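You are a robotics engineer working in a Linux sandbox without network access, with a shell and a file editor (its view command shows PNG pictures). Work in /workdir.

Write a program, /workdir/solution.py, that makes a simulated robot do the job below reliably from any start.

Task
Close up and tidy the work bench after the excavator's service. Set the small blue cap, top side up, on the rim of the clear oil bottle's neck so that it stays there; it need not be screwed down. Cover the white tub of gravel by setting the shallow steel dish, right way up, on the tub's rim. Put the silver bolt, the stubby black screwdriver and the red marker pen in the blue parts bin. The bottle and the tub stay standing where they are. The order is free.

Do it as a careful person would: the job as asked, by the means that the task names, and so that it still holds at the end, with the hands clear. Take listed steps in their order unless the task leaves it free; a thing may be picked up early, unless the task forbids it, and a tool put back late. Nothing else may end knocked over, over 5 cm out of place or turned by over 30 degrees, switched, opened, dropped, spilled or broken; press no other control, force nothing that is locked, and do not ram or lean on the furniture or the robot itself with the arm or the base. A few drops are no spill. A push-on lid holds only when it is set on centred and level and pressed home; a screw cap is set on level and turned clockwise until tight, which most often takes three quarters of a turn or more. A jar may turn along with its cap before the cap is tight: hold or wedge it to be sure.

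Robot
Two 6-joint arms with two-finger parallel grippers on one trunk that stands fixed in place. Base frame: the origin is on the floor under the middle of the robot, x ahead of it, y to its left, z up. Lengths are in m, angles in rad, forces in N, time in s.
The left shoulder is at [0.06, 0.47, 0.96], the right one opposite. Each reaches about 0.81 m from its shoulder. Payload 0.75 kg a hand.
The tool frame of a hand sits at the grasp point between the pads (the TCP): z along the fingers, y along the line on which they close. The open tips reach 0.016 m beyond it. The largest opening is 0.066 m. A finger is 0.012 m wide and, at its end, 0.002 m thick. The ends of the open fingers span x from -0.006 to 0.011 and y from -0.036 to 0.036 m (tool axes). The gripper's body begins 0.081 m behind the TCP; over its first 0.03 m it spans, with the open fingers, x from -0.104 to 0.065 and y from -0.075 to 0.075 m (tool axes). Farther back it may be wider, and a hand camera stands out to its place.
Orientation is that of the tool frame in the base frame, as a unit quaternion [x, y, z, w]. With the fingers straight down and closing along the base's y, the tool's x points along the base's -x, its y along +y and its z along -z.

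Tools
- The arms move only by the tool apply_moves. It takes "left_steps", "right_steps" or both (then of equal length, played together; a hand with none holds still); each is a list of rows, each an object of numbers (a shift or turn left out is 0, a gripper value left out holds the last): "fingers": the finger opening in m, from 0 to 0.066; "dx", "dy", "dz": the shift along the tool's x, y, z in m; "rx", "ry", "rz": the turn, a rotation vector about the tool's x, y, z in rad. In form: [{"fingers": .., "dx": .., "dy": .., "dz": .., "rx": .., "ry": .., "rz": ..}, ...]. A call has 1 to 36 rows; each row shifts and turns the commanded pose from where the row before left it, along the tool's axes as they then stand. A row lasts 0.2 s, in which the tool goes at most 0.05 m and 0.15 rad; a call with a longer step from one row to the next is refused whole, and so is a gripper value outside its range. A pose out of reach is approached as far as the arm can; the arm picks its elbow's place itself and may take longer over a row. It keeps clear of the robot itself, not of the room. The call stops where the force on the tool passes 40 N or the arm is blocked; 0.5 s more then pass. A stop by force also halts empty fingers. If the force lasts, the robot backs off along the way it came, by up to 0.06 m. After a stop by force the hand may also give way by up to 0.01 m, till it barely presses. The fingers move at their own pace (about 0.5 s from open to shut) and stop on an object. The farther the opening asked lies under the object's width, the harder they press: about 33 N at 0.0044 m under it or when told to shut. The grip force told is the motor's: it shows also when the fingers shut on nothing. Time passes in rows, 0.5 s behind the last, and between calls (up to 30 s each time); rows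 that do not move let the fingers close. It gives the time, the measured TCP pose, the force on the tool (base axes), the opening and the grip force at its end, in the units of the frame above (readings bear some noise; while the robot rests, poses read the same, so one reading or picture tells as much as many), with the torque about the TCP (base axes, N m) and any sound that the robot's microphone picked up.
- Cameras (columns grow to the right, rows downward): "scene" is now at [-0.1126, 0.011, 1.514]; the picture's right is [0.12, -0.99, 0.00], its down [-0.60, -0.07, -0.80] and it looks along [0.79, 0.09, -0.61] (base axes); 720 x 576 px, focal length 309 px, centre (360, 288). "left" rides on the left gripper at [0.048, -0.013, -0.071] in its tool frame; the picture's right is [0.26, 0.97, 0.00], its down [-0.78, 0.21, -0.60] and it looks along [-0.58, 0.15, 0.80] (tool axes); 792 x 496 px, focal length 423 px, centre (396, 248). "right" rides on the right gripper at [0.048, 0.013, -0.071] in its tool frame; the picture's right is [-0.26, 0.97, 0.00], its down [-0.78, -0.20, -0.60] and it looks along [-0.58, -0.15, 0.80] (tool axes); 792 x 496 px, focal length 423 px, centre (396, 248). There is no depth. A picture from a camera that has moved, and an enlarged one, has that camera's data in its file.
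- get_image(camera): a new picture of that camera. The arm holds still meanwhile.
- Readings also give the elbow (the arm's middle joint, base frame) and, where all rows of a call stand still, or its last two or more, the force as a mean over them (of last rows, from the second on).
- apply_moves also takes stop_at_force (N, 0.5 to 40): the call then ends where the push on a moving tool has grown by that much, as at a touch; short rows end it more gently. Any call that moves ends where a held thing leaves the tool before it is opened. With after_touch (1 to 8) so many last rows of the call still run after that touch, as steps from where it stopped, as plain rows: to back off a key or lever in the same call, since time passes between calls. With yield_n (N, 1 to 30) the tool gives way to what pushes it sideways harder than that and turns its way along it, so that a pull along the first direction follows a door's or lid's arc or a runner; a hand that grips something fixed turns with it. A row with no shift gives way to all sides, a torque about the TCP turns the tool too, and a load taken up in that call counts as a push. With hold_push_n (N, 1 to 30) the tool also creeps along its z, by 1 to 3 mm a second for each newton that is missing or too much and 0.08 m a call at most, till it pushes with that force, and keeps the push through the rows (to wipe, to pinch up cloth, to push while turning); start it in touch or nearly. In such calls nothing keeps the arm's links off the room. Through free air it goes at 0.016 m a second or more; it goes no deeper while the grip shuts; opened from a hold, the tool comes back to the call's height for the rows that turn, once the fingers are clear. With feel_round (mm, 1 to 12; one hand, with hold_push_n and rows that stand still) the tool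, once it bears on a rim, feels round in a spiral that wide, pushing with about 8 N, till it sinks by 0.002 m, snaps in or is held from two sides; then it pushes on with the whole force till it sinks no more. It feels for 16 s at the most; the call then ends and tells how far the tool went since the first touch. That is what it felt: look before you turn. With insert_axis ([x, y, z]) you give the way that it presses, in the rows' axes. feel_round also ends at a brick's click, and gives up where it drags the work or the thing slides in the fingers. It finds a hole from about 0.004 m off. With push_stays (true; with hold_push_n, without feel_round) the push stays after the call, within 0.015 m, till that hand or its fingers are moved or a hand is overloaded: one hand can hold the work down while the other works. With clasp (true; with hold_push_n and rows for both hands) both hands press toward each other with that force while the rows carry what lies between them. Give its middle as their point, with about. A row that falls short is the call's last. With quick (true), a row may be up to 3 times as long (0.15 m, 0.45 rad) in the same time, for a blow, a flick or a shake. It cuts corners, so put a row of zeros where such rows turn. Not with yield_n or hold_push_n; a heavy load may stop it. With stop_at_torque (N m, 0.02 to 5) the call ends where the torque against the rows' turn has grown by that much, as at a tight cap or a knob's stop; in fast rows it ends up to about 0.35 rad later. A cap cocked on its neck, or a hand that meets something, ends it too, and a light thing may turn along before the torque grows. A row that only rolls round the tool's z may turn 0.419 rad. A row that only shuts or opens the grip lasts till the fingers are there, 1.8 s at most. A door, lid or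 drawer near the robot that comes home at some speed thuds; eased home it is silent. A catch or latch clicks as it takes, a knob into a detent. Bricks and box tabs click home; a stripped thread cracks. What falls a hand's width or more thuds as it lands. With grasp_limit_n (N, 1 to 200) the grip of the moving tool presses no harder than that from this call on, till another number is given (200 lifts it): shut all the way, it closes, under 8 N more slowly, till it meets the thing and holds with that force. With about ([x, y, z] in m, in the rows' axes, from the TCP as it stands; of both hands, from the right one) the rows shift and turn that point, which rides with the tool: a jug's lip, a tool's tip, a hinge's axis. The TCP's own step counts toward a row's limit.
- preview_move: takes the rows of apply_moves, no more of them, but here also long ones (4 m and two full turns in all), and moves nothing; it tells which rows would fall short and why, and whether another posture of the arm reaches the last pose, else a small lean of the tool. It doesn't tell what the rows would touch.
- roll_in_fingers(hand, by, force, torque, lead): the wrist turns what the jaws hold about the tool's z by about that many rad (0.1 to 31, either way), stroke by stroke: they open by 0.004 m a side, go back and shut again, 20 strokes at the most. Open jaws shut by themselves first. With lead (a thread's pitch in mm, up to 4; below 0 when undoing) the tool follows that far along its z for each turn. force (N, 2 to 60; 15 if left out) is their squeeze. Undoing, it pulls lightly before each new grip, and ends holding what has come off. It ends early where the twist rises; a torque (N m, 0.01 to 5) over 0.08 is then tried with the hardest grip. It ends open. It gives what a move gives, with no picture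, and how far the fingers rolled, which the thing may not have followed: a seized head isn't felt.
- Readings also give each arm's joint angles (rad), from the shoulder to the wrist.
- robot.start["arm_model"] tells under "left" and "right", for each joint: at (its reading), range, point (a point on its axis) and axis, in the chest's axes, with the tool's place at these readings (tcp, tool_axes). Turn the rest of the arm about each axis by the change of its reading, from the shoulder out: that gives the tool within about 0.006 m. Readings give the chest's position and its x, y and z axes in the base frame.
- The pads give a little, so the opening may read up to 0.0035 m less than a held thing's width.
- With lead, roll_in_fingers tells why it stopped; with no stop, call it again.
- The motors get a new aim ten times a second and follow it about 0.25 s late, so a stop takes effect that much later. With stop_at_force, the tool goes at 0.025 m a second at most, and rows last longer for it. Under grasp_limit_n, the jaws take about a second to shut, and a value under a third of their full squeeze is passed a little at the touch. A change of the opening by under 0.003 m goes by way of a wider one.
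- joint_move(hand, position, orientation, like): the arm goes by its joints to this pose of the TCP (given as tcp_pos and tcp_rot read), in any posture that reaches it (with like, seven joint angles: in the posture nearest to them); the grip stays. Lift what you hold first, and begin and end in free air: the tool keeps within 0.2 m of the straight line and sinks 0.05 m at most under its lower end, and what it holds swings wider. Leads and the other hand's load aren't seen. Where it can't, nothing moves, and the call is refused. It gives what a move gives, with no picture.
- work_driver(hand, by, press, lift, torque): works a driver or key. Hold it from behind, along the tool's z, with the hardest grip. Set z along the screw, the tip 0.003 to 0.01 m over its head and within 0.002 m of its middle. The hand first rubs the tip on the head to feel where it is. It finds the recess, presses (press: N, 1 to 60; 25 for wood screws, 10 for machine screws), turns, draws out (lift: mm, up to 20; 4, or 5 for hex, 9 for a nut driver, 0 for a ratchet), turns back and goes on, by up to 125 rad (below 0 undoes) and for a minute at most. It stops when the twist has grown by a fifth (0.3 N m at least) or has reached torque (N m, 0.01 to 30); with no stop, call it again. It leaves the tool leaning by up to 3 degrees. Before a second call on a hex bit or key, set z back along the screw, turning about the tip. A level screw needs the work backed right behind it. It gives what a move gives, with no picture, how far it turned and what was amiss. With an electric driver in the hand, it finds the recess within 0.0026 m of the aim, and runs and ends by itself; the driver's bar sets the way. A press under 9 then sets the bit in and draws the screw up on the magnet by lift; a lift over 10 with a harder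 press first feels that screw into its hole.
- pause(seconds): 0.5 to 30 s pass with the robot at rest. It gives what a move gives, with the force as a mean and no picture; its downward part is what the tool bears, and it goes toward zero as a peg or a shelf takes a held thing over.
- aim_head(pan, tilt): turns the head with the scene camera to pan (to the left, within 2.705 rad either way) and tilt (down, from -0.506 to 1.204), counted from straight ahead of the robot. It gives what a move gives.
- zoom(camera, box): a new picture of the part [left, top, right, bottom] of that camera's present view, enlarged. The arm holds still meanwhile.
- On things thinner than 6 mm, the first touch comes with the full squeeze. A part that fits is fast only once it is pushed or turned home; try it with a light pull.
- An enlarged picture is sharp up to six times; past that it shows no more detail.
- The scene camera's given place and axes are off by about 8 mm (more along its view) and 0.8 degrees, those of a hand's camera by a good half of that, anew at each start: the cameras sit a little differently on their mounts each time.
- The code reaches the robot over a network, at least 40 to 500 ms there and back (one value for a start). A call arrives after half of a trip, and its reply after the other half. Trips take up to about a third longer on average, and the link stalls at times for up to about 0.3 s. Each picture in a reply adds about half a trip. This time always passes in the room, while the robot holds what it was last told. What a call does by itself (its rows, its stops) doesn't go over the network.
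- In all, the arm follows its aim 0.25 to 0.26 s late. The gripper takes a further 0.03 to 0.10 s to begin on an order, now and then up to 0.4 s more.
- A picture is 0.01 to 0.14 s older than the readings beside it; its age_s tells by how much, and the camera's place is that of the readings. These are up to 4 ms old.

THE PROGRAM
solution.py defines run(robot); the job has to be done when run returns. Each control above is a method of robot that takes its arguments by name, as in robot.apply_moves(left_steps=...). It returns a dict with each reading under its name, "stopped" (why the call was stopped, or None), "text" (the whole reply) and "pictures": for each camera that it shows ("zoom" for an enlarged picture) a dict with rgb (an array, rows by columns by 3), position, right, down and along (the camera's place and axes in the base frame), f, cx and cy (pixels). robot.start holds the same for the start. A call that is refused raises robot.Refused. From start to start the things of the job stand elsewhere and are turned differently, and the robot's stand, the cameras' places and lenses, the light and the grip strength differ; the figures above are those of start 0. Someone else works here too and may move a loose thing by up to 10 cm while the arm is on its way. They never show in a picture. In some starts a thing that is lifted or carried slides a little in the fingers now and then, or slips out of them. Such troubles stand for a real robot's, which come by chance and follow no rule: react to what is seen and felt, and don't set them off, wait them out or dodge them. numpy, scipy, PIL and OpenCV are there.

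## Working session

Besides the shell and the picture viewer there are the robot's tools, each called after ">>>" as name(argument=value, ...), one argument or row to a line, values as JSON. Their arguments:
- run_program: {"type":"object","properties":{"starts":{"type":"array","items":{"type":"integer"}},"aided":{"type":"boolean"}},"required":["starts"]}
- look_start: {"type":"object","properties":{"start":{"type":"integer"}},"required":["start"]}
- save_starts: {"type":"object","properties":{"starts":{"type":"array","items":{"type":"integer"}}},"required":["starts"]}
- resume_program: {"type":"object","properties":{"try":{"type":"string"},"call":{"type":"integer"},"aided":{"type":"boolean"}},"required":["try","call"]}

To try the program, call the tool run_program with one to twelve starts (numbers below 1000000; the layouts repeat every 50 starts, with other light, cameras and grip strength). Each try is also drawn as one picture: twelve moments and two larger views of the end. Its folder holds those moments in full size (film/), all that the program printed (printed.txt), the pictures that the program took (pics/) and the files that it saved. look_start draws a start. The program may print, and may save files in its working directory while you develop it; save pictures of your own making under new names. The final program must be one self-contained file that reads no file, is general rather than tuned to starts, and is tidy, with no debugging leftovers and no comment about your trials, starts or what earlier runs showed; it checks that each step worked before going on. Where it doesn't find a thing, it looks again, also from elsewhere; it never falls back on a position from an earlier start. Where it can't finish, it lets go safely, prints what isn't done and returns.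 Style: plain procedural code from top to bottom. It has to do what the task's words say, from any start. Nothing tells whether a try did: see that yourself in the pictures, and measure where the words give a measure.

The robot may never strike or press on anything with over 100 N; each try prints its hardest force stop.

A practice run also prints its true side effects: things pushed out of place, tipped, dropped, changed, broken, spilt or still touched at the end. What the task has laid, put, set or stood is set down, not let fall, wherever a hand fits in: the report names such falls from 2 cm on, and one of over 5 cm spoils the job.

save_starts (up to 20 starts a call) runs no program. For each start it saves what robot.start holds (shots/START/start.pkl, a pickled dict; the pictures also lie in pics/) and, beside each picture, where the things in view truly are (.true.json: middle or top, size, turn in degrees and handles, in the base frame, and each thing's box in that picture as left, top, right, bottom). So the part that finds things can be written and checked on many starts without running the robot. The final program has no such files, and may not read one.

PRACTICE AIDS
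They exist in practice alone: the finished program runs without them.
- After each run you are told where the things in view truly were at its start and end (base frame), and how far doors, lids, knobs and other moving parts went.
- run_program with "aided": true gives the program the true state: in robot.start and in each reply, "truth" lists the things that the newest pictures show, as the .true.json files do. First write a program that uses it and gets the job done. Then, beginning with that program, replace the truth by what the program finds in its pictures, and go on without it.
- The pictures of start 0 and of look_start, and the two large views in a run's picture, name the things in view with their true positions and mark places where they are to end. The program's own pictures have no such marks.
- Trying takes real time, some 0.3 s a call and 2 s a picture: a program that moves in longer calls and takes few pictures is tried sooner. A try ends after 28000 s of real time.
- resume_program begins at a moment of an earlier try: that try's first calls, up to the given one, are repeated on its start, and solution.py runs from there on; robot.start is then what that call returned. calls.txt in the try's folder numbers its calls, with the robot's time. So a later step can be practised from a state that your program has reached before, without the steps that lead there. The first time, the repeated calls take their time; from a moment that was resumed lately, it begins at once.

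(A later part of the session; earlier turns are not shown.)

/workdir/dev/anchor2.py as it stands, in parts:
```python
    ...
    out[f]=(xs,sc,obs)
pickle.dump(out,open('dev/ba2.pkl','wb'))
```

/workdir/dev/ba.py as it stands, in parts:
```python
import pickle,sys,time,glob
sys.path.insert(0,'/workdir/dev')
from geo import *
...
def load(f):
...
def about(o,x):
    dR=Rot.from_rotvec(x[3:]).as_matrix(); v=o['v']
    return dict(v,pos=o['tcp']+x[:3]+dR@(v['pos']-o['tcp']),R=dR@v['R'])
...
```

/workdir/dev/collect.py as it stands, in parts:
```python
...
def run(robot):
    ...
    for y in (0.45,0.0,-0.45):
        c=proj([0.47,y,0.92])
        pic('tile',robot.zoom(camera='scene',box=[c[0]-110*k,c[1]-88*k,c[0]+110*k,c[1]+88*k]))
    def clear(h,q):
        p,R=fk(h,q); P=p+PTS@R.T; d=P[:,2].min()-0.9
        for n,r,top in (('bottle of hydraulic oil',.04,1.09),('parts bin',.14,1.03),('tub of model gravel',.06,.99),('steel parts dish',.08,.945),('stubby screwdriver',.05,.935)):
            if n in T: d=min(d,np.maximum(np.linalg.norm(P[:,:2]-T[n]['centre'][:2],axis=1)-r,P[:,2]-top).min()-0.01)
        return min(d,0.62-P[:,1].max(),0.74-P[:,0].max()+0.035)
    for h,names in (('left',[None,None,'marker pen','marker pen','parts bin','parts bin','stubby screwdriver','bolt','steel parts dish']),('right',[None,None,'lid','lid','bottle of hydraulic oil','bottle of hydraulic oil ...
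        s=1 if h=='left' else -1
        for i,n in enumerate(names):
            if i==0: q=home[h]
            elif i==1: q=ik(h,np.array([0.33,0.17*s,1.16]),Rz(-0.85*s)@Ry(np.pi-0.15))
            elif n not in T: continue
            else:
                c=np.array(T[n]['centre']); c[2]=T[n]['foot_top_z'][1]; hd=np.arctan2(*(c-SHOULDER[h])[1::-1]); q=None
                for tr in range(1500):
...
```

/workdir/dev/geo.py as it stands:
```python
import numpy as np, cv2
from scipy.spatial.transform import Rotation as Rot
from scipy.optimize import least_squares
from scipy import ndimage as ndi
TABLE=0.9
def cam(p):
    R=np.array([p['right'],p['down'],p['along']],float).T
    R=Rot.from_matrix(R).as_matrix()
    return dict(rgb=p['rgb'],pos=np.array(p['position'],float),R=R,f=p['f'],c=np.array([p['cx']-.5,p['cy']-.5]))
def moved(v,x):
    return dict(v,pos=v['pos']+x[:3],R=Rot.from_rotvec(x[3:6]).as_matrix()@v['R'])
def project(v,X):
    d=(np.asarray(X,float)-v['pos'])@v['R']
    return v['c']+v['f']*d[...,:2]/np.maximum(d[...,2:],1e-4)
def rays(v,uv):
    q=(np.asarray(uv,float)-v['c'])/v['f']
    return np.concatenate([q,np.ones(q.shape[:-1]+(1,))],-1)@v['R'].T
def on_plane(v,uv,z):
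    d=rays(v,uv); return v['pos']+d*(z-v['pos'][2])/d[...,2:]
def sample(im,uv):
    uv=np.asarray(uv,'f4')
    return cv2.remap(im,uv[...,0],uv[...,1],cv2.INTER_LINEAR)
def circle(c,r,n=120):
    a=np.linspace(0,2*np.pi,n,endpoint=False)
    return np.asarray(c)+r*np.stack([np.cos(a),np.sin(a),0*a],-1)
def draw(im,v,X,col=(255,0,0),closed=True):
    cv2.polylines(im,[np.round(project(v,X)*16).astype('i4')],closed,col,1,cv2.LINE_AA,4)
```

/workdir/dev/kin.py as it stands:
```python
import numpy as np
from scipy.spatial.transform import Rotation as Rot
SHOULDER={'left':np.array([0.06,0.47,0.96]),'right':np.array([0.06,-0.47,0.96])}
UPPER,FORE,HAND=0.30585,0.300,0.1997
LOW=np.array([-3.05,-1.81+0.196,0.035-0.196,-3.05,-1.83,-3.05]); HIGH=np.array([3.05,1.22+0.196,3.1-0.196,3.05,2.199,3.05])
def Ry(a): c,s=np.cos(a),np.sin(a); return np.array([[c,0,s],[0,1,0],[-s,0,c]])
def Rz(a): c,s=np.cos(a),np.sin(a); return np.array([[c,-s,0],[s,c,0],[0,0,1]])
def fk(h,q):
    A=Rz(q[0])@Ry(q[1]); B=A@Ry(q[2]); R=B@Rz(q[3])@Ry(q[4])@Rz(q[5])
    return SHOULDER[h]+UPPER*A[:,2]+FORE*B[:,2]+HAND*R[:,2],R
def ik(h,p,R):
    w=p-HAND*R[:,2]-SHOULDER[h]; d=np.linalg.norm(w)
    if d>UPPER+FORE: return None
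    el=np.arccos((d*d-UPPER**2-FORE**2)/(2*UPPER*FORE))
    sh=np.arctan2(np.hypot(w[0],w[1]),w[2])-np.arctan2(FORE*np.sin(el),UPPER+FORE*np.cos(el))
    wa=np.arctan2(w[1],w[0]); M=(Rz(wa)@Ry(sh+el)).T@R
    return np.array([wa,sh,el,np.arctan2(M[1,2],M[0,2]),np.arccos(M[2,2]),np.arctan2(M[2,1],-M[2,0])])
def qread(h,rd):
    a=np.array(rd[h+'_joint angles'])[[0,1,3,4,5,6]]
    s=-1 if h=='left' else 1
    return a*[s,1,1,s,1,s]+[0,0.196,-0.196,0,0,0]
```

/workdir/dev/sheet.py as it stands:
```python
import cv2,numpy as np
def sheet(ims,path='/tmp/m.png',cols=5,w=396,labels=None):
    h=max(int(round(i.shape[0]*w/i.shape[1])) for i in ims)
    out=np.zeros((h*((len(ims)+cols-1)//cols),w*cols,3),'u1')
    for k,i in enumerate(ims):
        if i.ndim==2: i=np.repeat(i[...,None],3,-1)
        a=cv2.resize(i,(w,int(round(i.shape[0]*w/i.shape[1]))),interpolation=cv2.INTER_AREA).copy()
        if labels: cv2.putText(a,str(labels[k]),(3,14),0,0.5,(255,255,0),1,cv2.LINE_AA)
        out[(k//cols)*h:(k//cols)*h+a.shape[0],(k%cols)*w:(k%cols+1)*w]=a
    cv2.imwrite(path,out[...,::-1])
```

View /tmp/m.png

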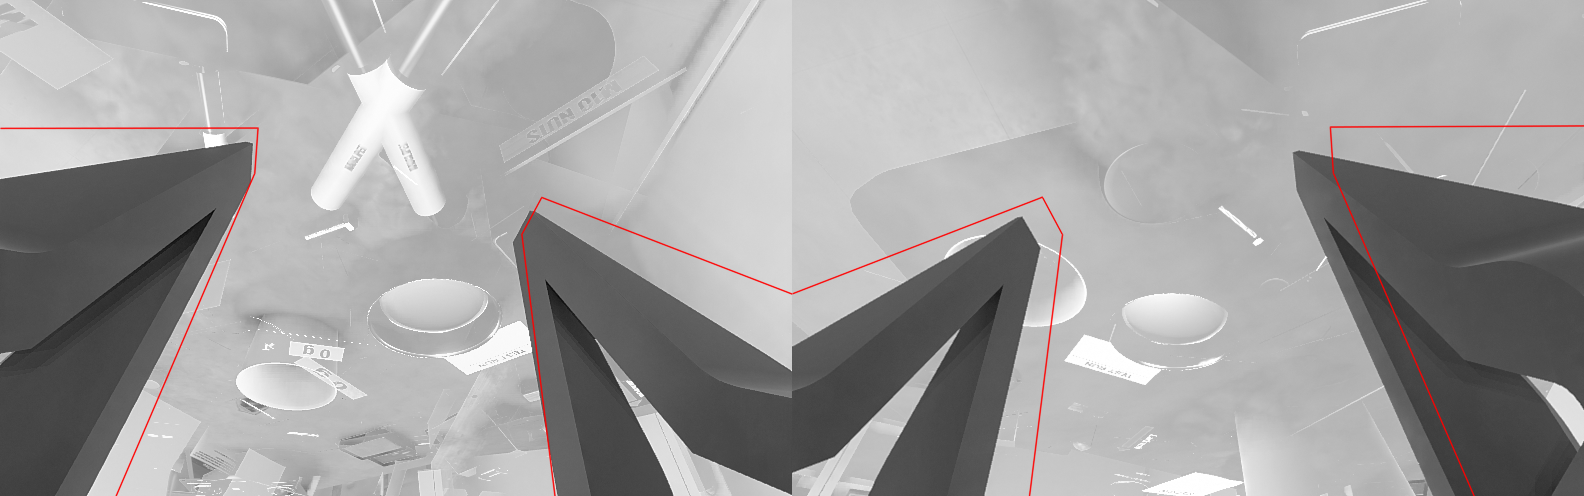

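```bash
cd /workdir; cat > dev/profiles.py <<'EOF'
import pickle,sys
sys.path.insert(0,'/workdir/dev')
from ba import *
from sheet import sheet
B=pickle.load(open('dev/ba2.pkl','rb')); cand={}
for f,(xs,sc,obs) in B.items():
    log=pickle.load(open(f,'rb'))
    V=[(dict(about(o,o['y']),rgb=log[o['i']][1]['rgb']),log[o['i']][3]) for o in obs if len(o['uv'])>80]+[(moved(cam(l[1]),xs),l[3]) for l in log if l[0]=='tile']
    for v,T in V:
        for n in ('marker pen','stubby screwdriver','bolt'):
            if n not in T: continue
            t=T[n]; c=np.array(t['centre']); a=np.radians(t['yaw']); ax=np.array([np.cos(a),np.sin(a),0])
            uv=project(v,c+np.outer([-.5,.5],ax)*t['size'][0]); H,W=v['rgb'].shape[:2]
            if uv.min()<8 or uv[:,0].max()>W-8 or uv[:,1].max()>(H-8 if W==720 else 230) or (W!=720 and (uv[:,0].min()<230 or uv[:,0].max()>560) and uv[:,1].max()>120): continue
            d=c-v['pos']; dist=np.linalg.norm(d); d/=dist
            cand.setdefault(n,[]).append((v['f']/dist*(1-abs(d@ax))**2,v,c,ax,d))
ims=[]
for n,L in cand.items():
    L.sort(key=lambda l:-l[0])
    for sc,v,c,ax,d in L[:2]:
        s=np.cross(d,ax); s/=np.linalg.norm(s); res=0.00016
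        U,S=np.meshgrid(np.arange(-.075,.075,res),np.arange(-.024,.024,res))
        o=sample(v['rgb'],project(v,c+U[...,None]*ax+S[...,None]*s))
        for u in range(-70,71,10): k=int((u/1000+.075)/res); o[::4,k]=(0,255,0); cv2.putText(o,str(u),(k,12),0,0.45,(0,255,0))
        for u in range(-20,21,10): k=int((u/1000+.024)/res); o[k,::4]=(0,255,0)
        ims.append(o)
sheet(ims,cols=2,w=938)
EOF
python3 dev/profiles.py; cp /tmp/m.png /tmp/p.png
cat > dev/binview.py <<'EOF'
import pickle,sys
sys.path.insert(0,'/workdir/dev')
from ba import *
from sheet import sheet
B=pickle.load(open('dev/ba2.pkl','rb')); ims=[]
for f,k in (('runs/007_start5/log.pkl',1),('runs/008_start9/log.pkl',2),('runs/007_start2/log.pkl',2)):
    xs=B[f][0]; log=pickle.load(open(f,'rb')); v=moved(cam(log[k][1]),xs); t=log[k][3]['parts bin']
    c=np.r_[t['centre'][:2],0.9]; R=Rz(np.radians(t['yaw']-90)); print(t)
    u=project(v,c+[0,0,.06]); z=2.0
    v=dict(v,rgb=cv2.warpAffine(v['rgb'],np.array([[z,0,330-z*u[0]],[0,z,330-z*u[1]]]),(660,660),flags=cv2.INTER_CUBIC),f=v['f']*z,c=v['c']*z+330-z*u)
    im=v['rgb']
    def rect(a,b,h): return c+np.array([[a,b,h],[-a,b,h],[-a,-b,h],[a,-b,h]])@R.T
    draw(im,v,rect(.1175,.075,.125),(255,0,0)); draw(im,v,rect(.1175,.075,0),(255,255,0)); draw(im,v,c+np.array([[.1175,-.075,.065],[.1175,.075,.065]])@R.T,(0,255,0))
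    ims.append(im)
sheet(ims,cols=3,w=660)
EOF
python3 dev/binview.py
```

```text
{'name': 'parts bin', 'centre': [0.576, 0.228, 0.962], 'size': [0.15, 0.235, 0.125], 'yaw': -87.0, 'tilt': 0, 'foot_top_z': [0.9, 1.025], 'handles': [[0.462, 0.222, 0.965]]}
{'name': 'parts bin', 'centre': [0.486, 0.146, 0.962], 'size': [0.15, 0.235, 0.125], 'yaw': 91.0, 'tilt': 0, 'foot_top_z': [0.9, 1.025], 'handles': [[0.6, 0.147, 0.965]]}
{'name': 'parts bin', 'centre': [0.67, 0.18, 0.962], 'size': [0.15, 0.235, 0.125], 'yaw': -5.0, 'tilt': 0, 'foot_top_z': [0.9, 1.025], 'handles': [[0.659, 0.066, 0.965]]}
```

View /tmp/p.png

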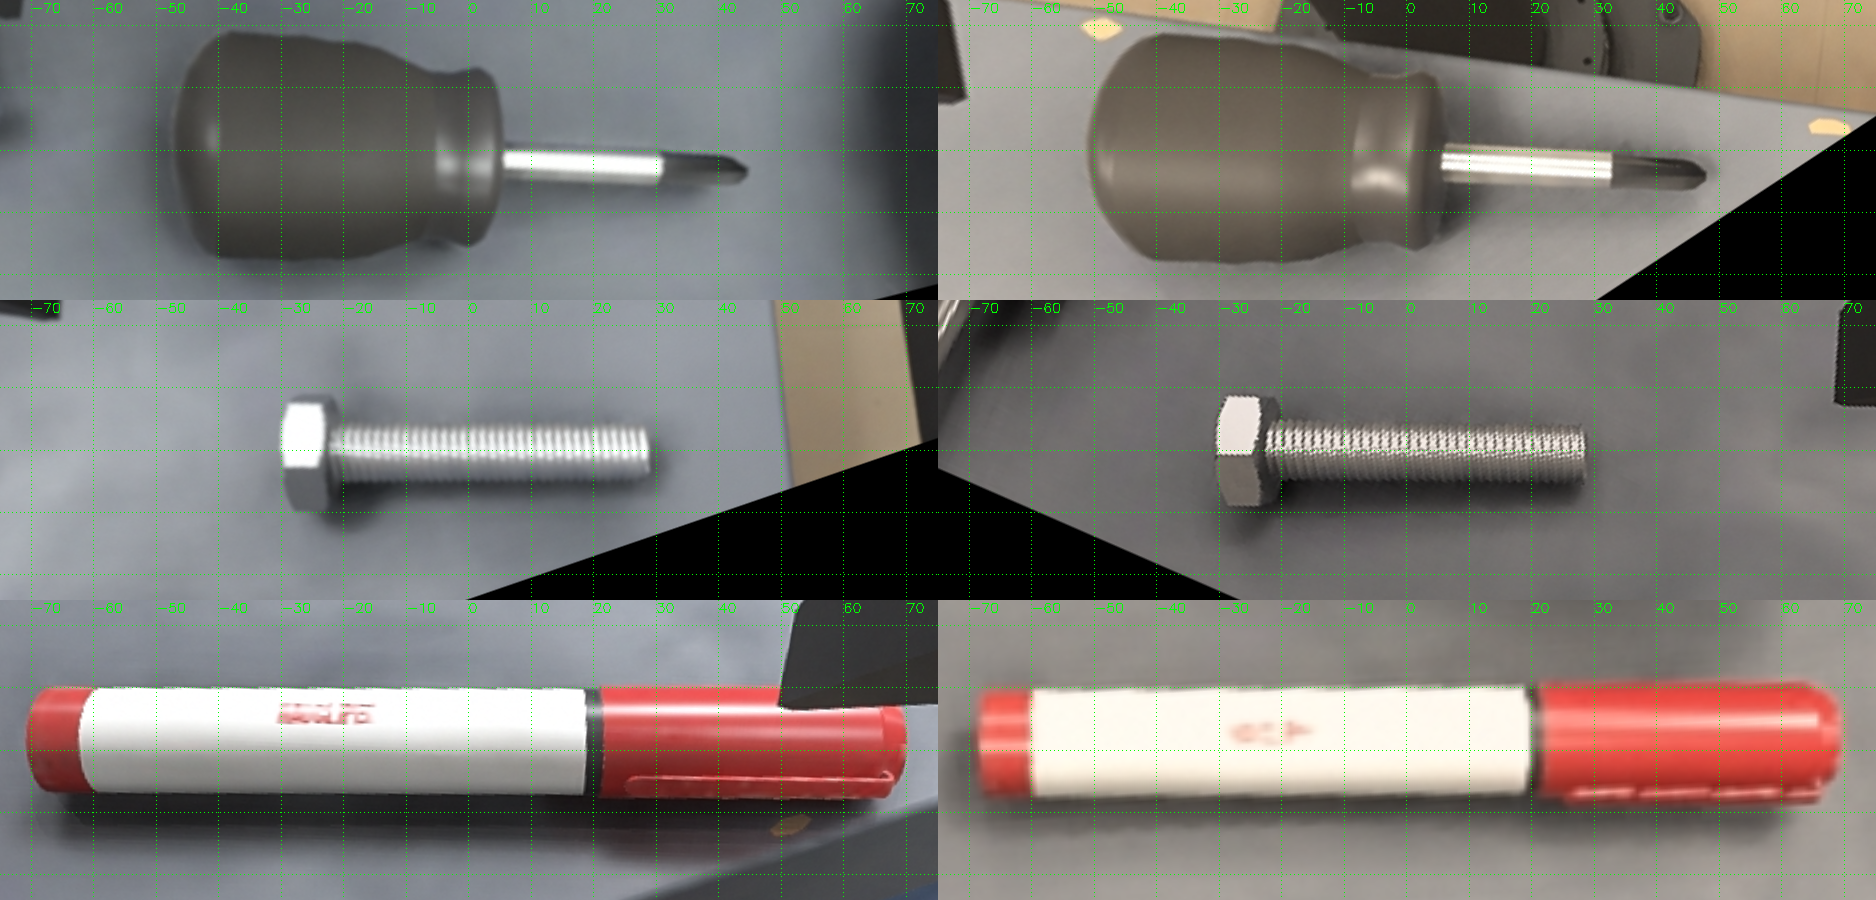

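View /tmp/m.png

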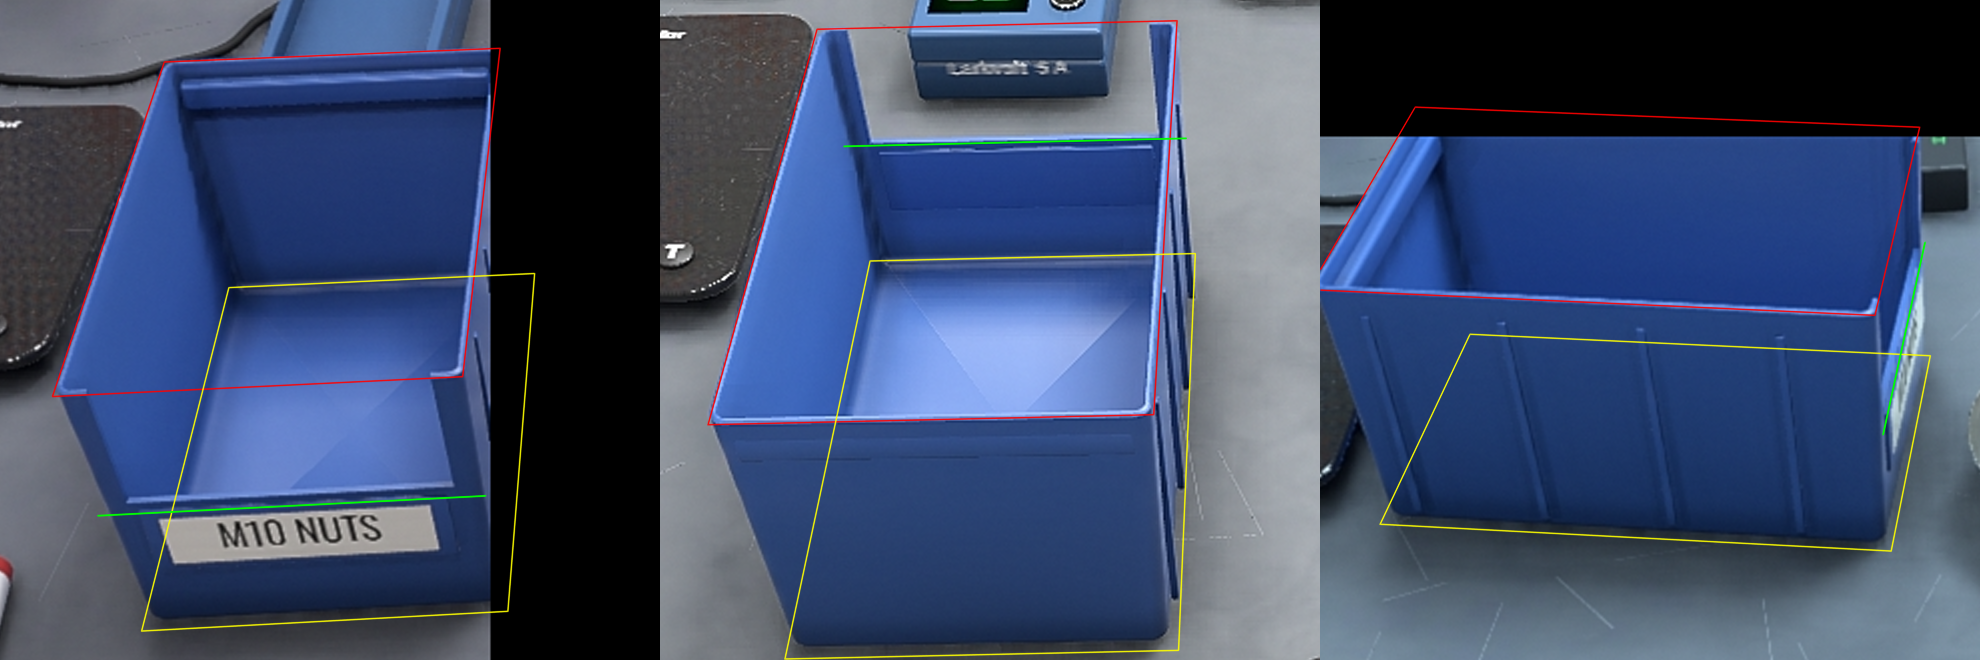

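```bash
cd /workdir; ls; ls dev runs; wc -l dev/*.py
```

```text
dev
pics
runs
shots
solution.py
start0
dev:
anchor.py
anchor2.py
ba.pkl
ba.py
ba2.pkl
binview.py
chk0.py
collect.py
errmodel.py
geo.py
handgrid.py
kin.py
lag.py
loc1.py
ortho1.py
profiles.py
reg.py
sheet.py
tips0.py

runs:
003_start0
004_start0
005_start0
006_start0
006_start1
007_start13
007_start2
007_start5
008_start15
008_start19
008_start23
008_start3
008_start8
008_start9
   46 dev/anchor.py
   39 dev/anchor2.py
   42 dev/ba.py
   15 dev/binview.py
   16 dev/chk0.py
   82 dev/collect.py
   32 dev/errmodel.py
   27 dev/geo.py
   20 dev/handgrid.py
   21 dev/kin.py
   21 dev/lag.py
   61 dev/loc1.py
   18 dev/ortho1.py
   27 dev/profiles.py
   68 dev/reg.py
   10 dev/sheet.py
   20 dev/tips0.py
  565 total
```

```bash
cd /workdir/dev; cat geo.py kin.py collect.py reg.py
```

```text
import numpy as np, cv2
from scipy.spatial.transform import Rotation as Rot
from scipy.optimize import least_squares
from scipy import ndimage as ndi
TABLE=0.9
def cam(p):
    R=np.array([p['right'],p['down'],p['along']],float).T
    R=Rot.from_matrix(R).as_matrix()
    return dict(rgb=p['rgb'],pos=np.array(p['position'],float),R=R,f=p['f'],c=np.array([p['cx']-.5,p['cy']-.5]))
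def moved(v,x):
    return dict(v,pos=v['pos']+x[:3],R=Rot.from_rotvec(x[3:6]).as_matrix()@v['R'])
def project(v,X):
    d=(np.asarray(X,float)-v['pos'])@v['R']
    return v['c']+v['f']*d[...,:2]/np.maximum(d[...,2:],1e-4)
def rays(v,uv):
    q=(np.asarray(uv,float)-v['c'])/v['f']
    return np.concatenate([q,np.ones(q.shape[:-1]+(1,))],-1)@v['R'].T
def on_plane(v,uv,z):
    d=rays(v,uv); return v['pos']+d*(z-v['pos'][2])/d[...,2:]
def sample(im,uv):
    uv=np.asarray(uv,'f4')
    return cv2.remap(im,uv[...,0],uv[...,1],cv2.INTER_LINEAR)
def circle(c,r,n=120):
    a=np.linspace(0,2*np.pi,n,endpoint=False)
    return np.asarray(c)+r*np.stack([np.cos(a),np.sin(a),0*a],-1)
def draw(im,v,X,col=(255,0,0),closed=True):
    cv2.polylines(im,[np.round(project(v,X)*16).astype('i4')],closed,col,1,cv2.LINE_AA,4)
import numpy as np
from scipy.spatial.transform import Rotation as Rot
SHOULDER={'left':np.array([0.06,0.47,0.96]),'right':np.array([0.06,-0.47,0.96])}
UPPER,FORE,HAND=0.30585,0.300,0.1997
LOW=np.array([-3.05,-1.81+0.196,0.035-0.196,-3.05,-1.83,-3.05]); HIGH=np.array([3.05,1.22+0.196,3.1-0.196,3.05,2.199,3.05])
def Ry(a): c,s=np.cos(a),np.sin(a); return np.array([[c,0,s],[0,1,0],[-s,0,c]])
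def Rz(a): c,s=np.cos(a),np.sin(a); return np.array([[c,-s,0],[s,c,0],[0,0,1]])
def fk(h,q):
    A=Rz(q[0])@Ry(q[1]); B=A@Ry(q[2]); R=B@Rz(q[3])@Ry(q[4])@Rz(q[5])
    return SHOULDER[h]+UPPER*A[:,2]+FORE*B[:,2]+HAND*R[:,2],R
def ik(h,p,R):
    w=p-HAND*R[:,2]-SHOULDER[h]; d=np.linalg.norm(w)
    if d>UPPER+FORE: return None
    el=np.arccos((d*d-UPPER**2-FORE**2)/(2*UPPER*FORE))
    sh=np.arctan2(np.hypot(w[0],w[1]),w[2])-np.arctan2(FORE*np.sin(el),UPPER+FORE*np.cos(el))
    wa=np.arctan2(w[1],w[0]); M=(Rz(wa)@Ry(sh+el)).T@R
    return np.array([wa,sh,el,np.arctan2(M[1,2],M[0,2]),np.arccos(M[2,2]),np.arctan2(M[2,1],-M[2,0])])
def qread(h,rd):
    a=np.array(rd[h+'_joint angles'])[[0,1,3,4,5,6]]
    s=-1 if h=='left' else 1
    return a*[s,1,1,s,1,s]+[0,0.196,-0.196,0,0,0]
import numpy as np, pickle
from scipy.spatial.transform import Rotation as Rot
SHOULDER={'left':np.array([0.06,0.47,0.96]),'right':np.array([0.06,-0.47,0.96])}
UPPER,FORE,HAND=0.30585,0.300,0.1997
def Ry(a): c,s=np.cos(a),np.sin(a); return np.array([[c,0,s],[0,1,0],[-s,0,c]])
def Rz(a): c,s=np.cos(a),np.sin(a); return np.array([[c,-s,0],[s,c,0],[0,0,1]])
def Rx(a): c,s=np.cos(a),np.sin(a); return np.array([[1,0,0],[0,c,-s],[0,s,c]])
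def fk(h,q):
    A=Rz(q[0])@Ry(q[1]); B=A@Ry(q[2]); R=B@Rz(q[3])@Ry(q[4])@Rz(q[5])
    return SHOULDER[h]+UPPER*A[:,2]+FORE*B[:,2]+HAND*R[:,2],R
def ik(h,p,R):
    w=p-HAND*R[:,2]-SHOULDER[h]; d=np.linalg.norm(w)
    if d>0.598: return None
    el=np.arccos((d*d-UPPER**2-FORE**2)/(2*UPPER*FORE))
    sh=np.arctan2(np.hypot(w[0],w[1]),w[2])-np.arctan2(FORE*np.sin(el),UPPER+FORE*np.cos(el))
    wa=np.arctan2(w[1],w[0]); M=(Rz(wa)@Ry(sh+el)).T@R
    q=np.array([wa,sh,el,np.arctan2(M[1,2],M[0,2]),np.arccos(M[2,2]),np.arctan2(M[2,1],-M[2,0])])
    if not 0.3<q[4]<2.15 or abs(q[5])>3.0 or q[1]>1.38: return None
    return q
def row(p0,R0,p1,R1):
    d=R0.T@(p1-p0); r=Rot.from_matrix(R0.T@R1).as_rotvec()
    return dict(zip(('dx','dy','dz','rx','ry','rz'),map(float,[*d,*r])))
PTS=np.array([[x,y,z] for x,y,z in [(0,.035,.016),(0,-.035,.016),(0,0,.016),(.03,.06,-.05),(.03,-.06,-.05),(-.03,.06,-.05),(-.03,-.06,-.05),(.03,.075,-.075),(.03,-.075,-.075),(-.03,.075,-.075),(-.03,-.075,-.075),(.065,0,-.075),(-.104,0,-.1),(-.06,0,-.1),(0,0,-.07),(0,0,-.2)]])
def run(robot):
    log=[]; rng=np.random.default_rng(int(robot.start['pictures']['scene']['f']*10))
    T={t['name']:t for t in robot.start['truth']}
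    home={h:ik(h,np.array([0.3,SHOULDER[h][1],1.16]),Ry(np.pi)) for h in SHOULDER}
    Q={}
    for h in SHOULDER:
        robot.joint_move(hand=h,position=[0.3,SHOULDER[h][1],1.16],orientation=[0,1,0,0]); Q[h]=home[h]
    def go(h,q):
        n=int(max(np.abs(q-Q[h]).max()/0.06,np.abs(q-Q[h])[1:].sum()/0.13,1))+1
        rows=[row(*fk(h,Q[h]+(q-Q[h])*k/n),*fk(h,Q[h]+(q-Q[h])*(k+1)/n)) for k in range(n)]
        for i in range(0,n,36):
            rd=robot.apply_moves(**{h+'_steps':rows[i:i+36]})
            if rd['stopped']: print('STOP',rd['stopped'],rd[h+'_ft_force'],q)
        Q[h]=q
        return rd
    def pic(tag,r,rd=None):
        for t in r.get('truth',[]): T[t['name']]=t
        log.append((tag,list(r['pictures'].values())[0],rd,dict(T)))
    robot.aim_head(pan=0.0, tilt=0.8); robot.pause(seconds=0.5)
    r=robot.get_image(camera='scene'); pic('scene',r)
    p=r['pictures']['scene']
    def proj(X):
        d=np.array(X)-p['position']; z=d@p['along']
        return np.array([p['cx']+p['f']*(d@p['right'])/z,p['cy']+p['f']*(d@p['down'])/z])
    k=p['f']/310
    for y in (0.45,0.0,-0.45):
        c=proj([0.47,y,0.92])
        pic('tile',robot.zoom(camera='scene',box=[c[0]-110*k,c[1]-88*k,c[0]+110*k,c[1]+88*k]))
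    def clear(h,q):
        p,R=fk(h,q); P=p+PTS@R.T; d=P[:,2].min()-0.9
        for n,r,top in (('bottle of hydraulic oil',.04,1.09),('parts bin',.14,1.03),('tub of model gravel',.06,.99),('steel parts dish',.08,.945),('stubby screwdriver',.05,.935)):
            if n in T: d=min(d,np.maximum(np.linalg.norm(P[:,:2]-T[n]['centre'][:2],axis=1)-r,P[:,2]-top).min()-0.01)
        return min(d,0.62-P[:,1].max(),0.74-P[:,0].max()+0.035)
    for h,names in (('left',[None,None,'marker pen','marker pen','parts bin','parts bin','stubby screwdriver','bolt','steel parts dish']),('right',[None,None,'lid','lid','bottle of hydraulic oil','bottle of hydraulic oil','tub of model gravel','bolt','steel parts dish'])):
        s=1 if h=='left' else -1
        for i,n in enumerate(names):
            if i==0: q=home[h]
            elif i==1: q=ik(h,np.array([0.33,0.17*s,1.16]),Rz(-0.85*s)@Ry(np.pi-0.15))
            elif n not in T: continue
            else:
                c=np.array(T[n]['centre']); c[2]=T[n]['foot_top_z'][1]; hd=np.arctan2(*(c-SHOULDER[h])[1::-1]); q=None
                for tr in range(1500):
                    R=Rz(hd+rng.normal()*0.4)@Ry(np.pi-rng.uniform(0,0.8 if tr>200 else 0.4))@Rz(rng.uniform(-1.6,1.6))
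                    q=ik(h,c-R[:,2]*rng.uniform(0.04,0.1+tr*1e-4),R)
                    if q is not None and clear(h,q)>0.035: break
                    q=None
                if q is None: print('no pose',h,n); continue
            for lift in np.arange(0,0.8,0.05):
                a=Q[h]-[0,lift,0,0,0,0]; b=q-[0,lift,0,0,0,0]
                if min(clear(h,a+(b-a)*u) for u in np.linspace(0,1,30))>0.03: break
            if lift>0: go(h,a); go(h,b)
            go(h,q)
            rd=robot.pause(seconds=0.5); rd['cmd']=q
            pic(h+':'+str(n),robot.get_image(camera=h),rd)
        go(h,Q[h]-[0,0.45,0,0,0,0]); go(h,home[h]-[0,0.1,0,0,0,0]); go(h,home[h])
        for g in (0.034,0.01,0.066):
            rd=robot.apply_moves(**{h+'_steps':[{'fingers':g}]}); rd=robot.pause(seconds=0.5)
            if g<0.06: pic(h+':gap',robot.get_image(camera=h),rd)
    pickle.dump(log,open('log.pkl','wb'))
import pickle,sys,time,glob
sys.path.insert(0,'/workdir/dev')
from geo import *
RES=0.0015
X,Y=np.meshgrid(np.arange(0.17,0.95,RES),np.arange(-0.85,0.8,RES),indexing='ij')
G=np.stack([X,Y,np.full_like(X,TABLE)],-1)
def texture(v):
    uv=project(v,G)
    g=np.log(v['rgb'].astype('f4').mean(-1)+5); H,W=g.shape
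    dist=np.linalg.norm(G-v['pos'],axis=-1); depth=(G-v['pos'])@v['R'][:,2]
    ok=(uv[...,0]>1)&(uv[...,0]<W-2)&(uv[...,1]>1)&(uv[...,1]<H-2)&(depth>0)&(dist<3.5*(v['pos'][2]-TABLE))
    if ok.sum()<500: return 0*g[0,0]*X.astype('f4'),ok.astype('f4')
    px=v['f']*RES/np.median(depth[ok])
    o=sample(cv2.GaussianBlur(g,(0,0),max(0.4*px,0.3)),uv)
    rgb=sample(v['rgb'],uv).astype('f4')+5
    ch=np.log(rgb[...,2]/rgb[...,0])
    s=cv2.GaussianBlur(o,(0,0),1.0)
    gr=np.hypot(cv2.Sobel(s,-1,1,0),cv2.Sobel(s,-1,0,1))/8
    ok&=(o>np.log(60))&(o<np.log(215))&(gr<0.02)&(np.abs(ch-0.1)<0.35)
    ok=cv2.erode(ok.astype('u1'),np.ones((5,5))).astype('f4')
    def bl(s): return cv2.GaussianBlur(o*ok,(0,0),s)/(cv2.GaussianBlur(ok,(0,0),s)+1e-6)
    b=(bl(0.8)-bl(3))*ok
    e=np.sqrt(cv2.GaussianBlur(b*b,(0,0),5)/(cv2.GaussianBlur(ok,(0,0),5)+1e-6))
    return b/(e+1e-3),ok
def build(tiles):
    M=np.zeros(G.shape[:2],'f4'); MO=M.copy()
    for t in tiles:
        b,ok=texture(t); M+=b; MO+=ok
    return M/np.maximum(MO,1)
def match(M,v,S,h=12):
    b,ok=texture(v); out=[]
    cov=cv2.blur(ok,(2*h,2*h)); step=h if ok.sum()>20000 else h//2
    for i in range(h+S,M.shape[0]-h-S,step):
        for j in range(h+S,M.shape[1]-h-S,step):
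            if cov[i,j]<0.7: continue
            t=b[i-h:i+h,j-h:j+h]
            c=cv2.matchTemplate(M[i-h-S:i+h+S,j-h-S:j+h+S],t,cv2.TM_CCORR)/(t*t).sum()
            a,bb=np.unravel_index(c.argmax(),c.shape)
            if min(a,bb)==0 or max(a,bb)==2*S or c[a,bb]<0.3: continue
            da=(c[a-1,bb]-c[a+1,bb])/(2*(c[a-1,bb]-2*c[a,bb]+c[a+1,bb])); db=(c[a,bb-1]-c[a,bb+1])/(2*(c[a,bb-1]-2*c[a,bb]+c[a,bb+1]))
            out.append([*project(v,G[i,j]),G[i,j,0]+(a+da-S)*RES,G[i,j,1]+(bb+db-S)*RES,TABLE,c[a,bb]])
    return np.array(out).reshape(-1,6)
def register(M,v,S=40):
    m=match(M,v,S)
    if len(m)<12: return None,m,0
    P=on_plane(v,m[:,:2],TABLE)[:,:2]
    Hh,inl=cv2.findHomography(P,m[:,2:4],cv2.RANSAC,0.003)
    if inl is None or inl.sum()<10: return None,m,0
    m=m[inl.ravel()>0]; x=np.zeros(6)
    for it in range(2):
        if it: m=match(M,moved(v,x),4)
        def res(x): return np.r_[((on_plane(moved(v,x),m[:,:2],TABLE)-m[:,2:5])[:,:2]/0.001).ravel(),x[:3]/0.03,x[3:]/0.1]
        x=least_squares(res,x,loss='cauchy').x
    e=np.linalg.norm(res(x)[:-6].reshape(-1,2),axis=1)
    return x,m[e<3],(e<1.5).mean()
if __name__=='__main__':
  for f in sorted(glob.glob('runs/00[78]_*/log.pkl')):
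    log=pickle.load(open(f,'rb'))
    tiles=[cam(l[1]) for l in log if l[0]=='tile']; M=build(tiles); out={}
    s=f[5:-8]
    for i,l in enumerate(log):
        if ':' not in l[0] or 'gap' in l[0]: continue
        x,m,fr=register(M,cam(l[1]))
        s+=f' {len(m)}' if x is not None else ' -'
        if x is not None:
            out[i]=(x,m,project(tiles[1],m[:,2:5])); s+=f'({fr:.1f})'
    print(s,flush=True)
    pickle.dump(out,open(f.replace('log.pkl','match.pkl'),'wb'))
```

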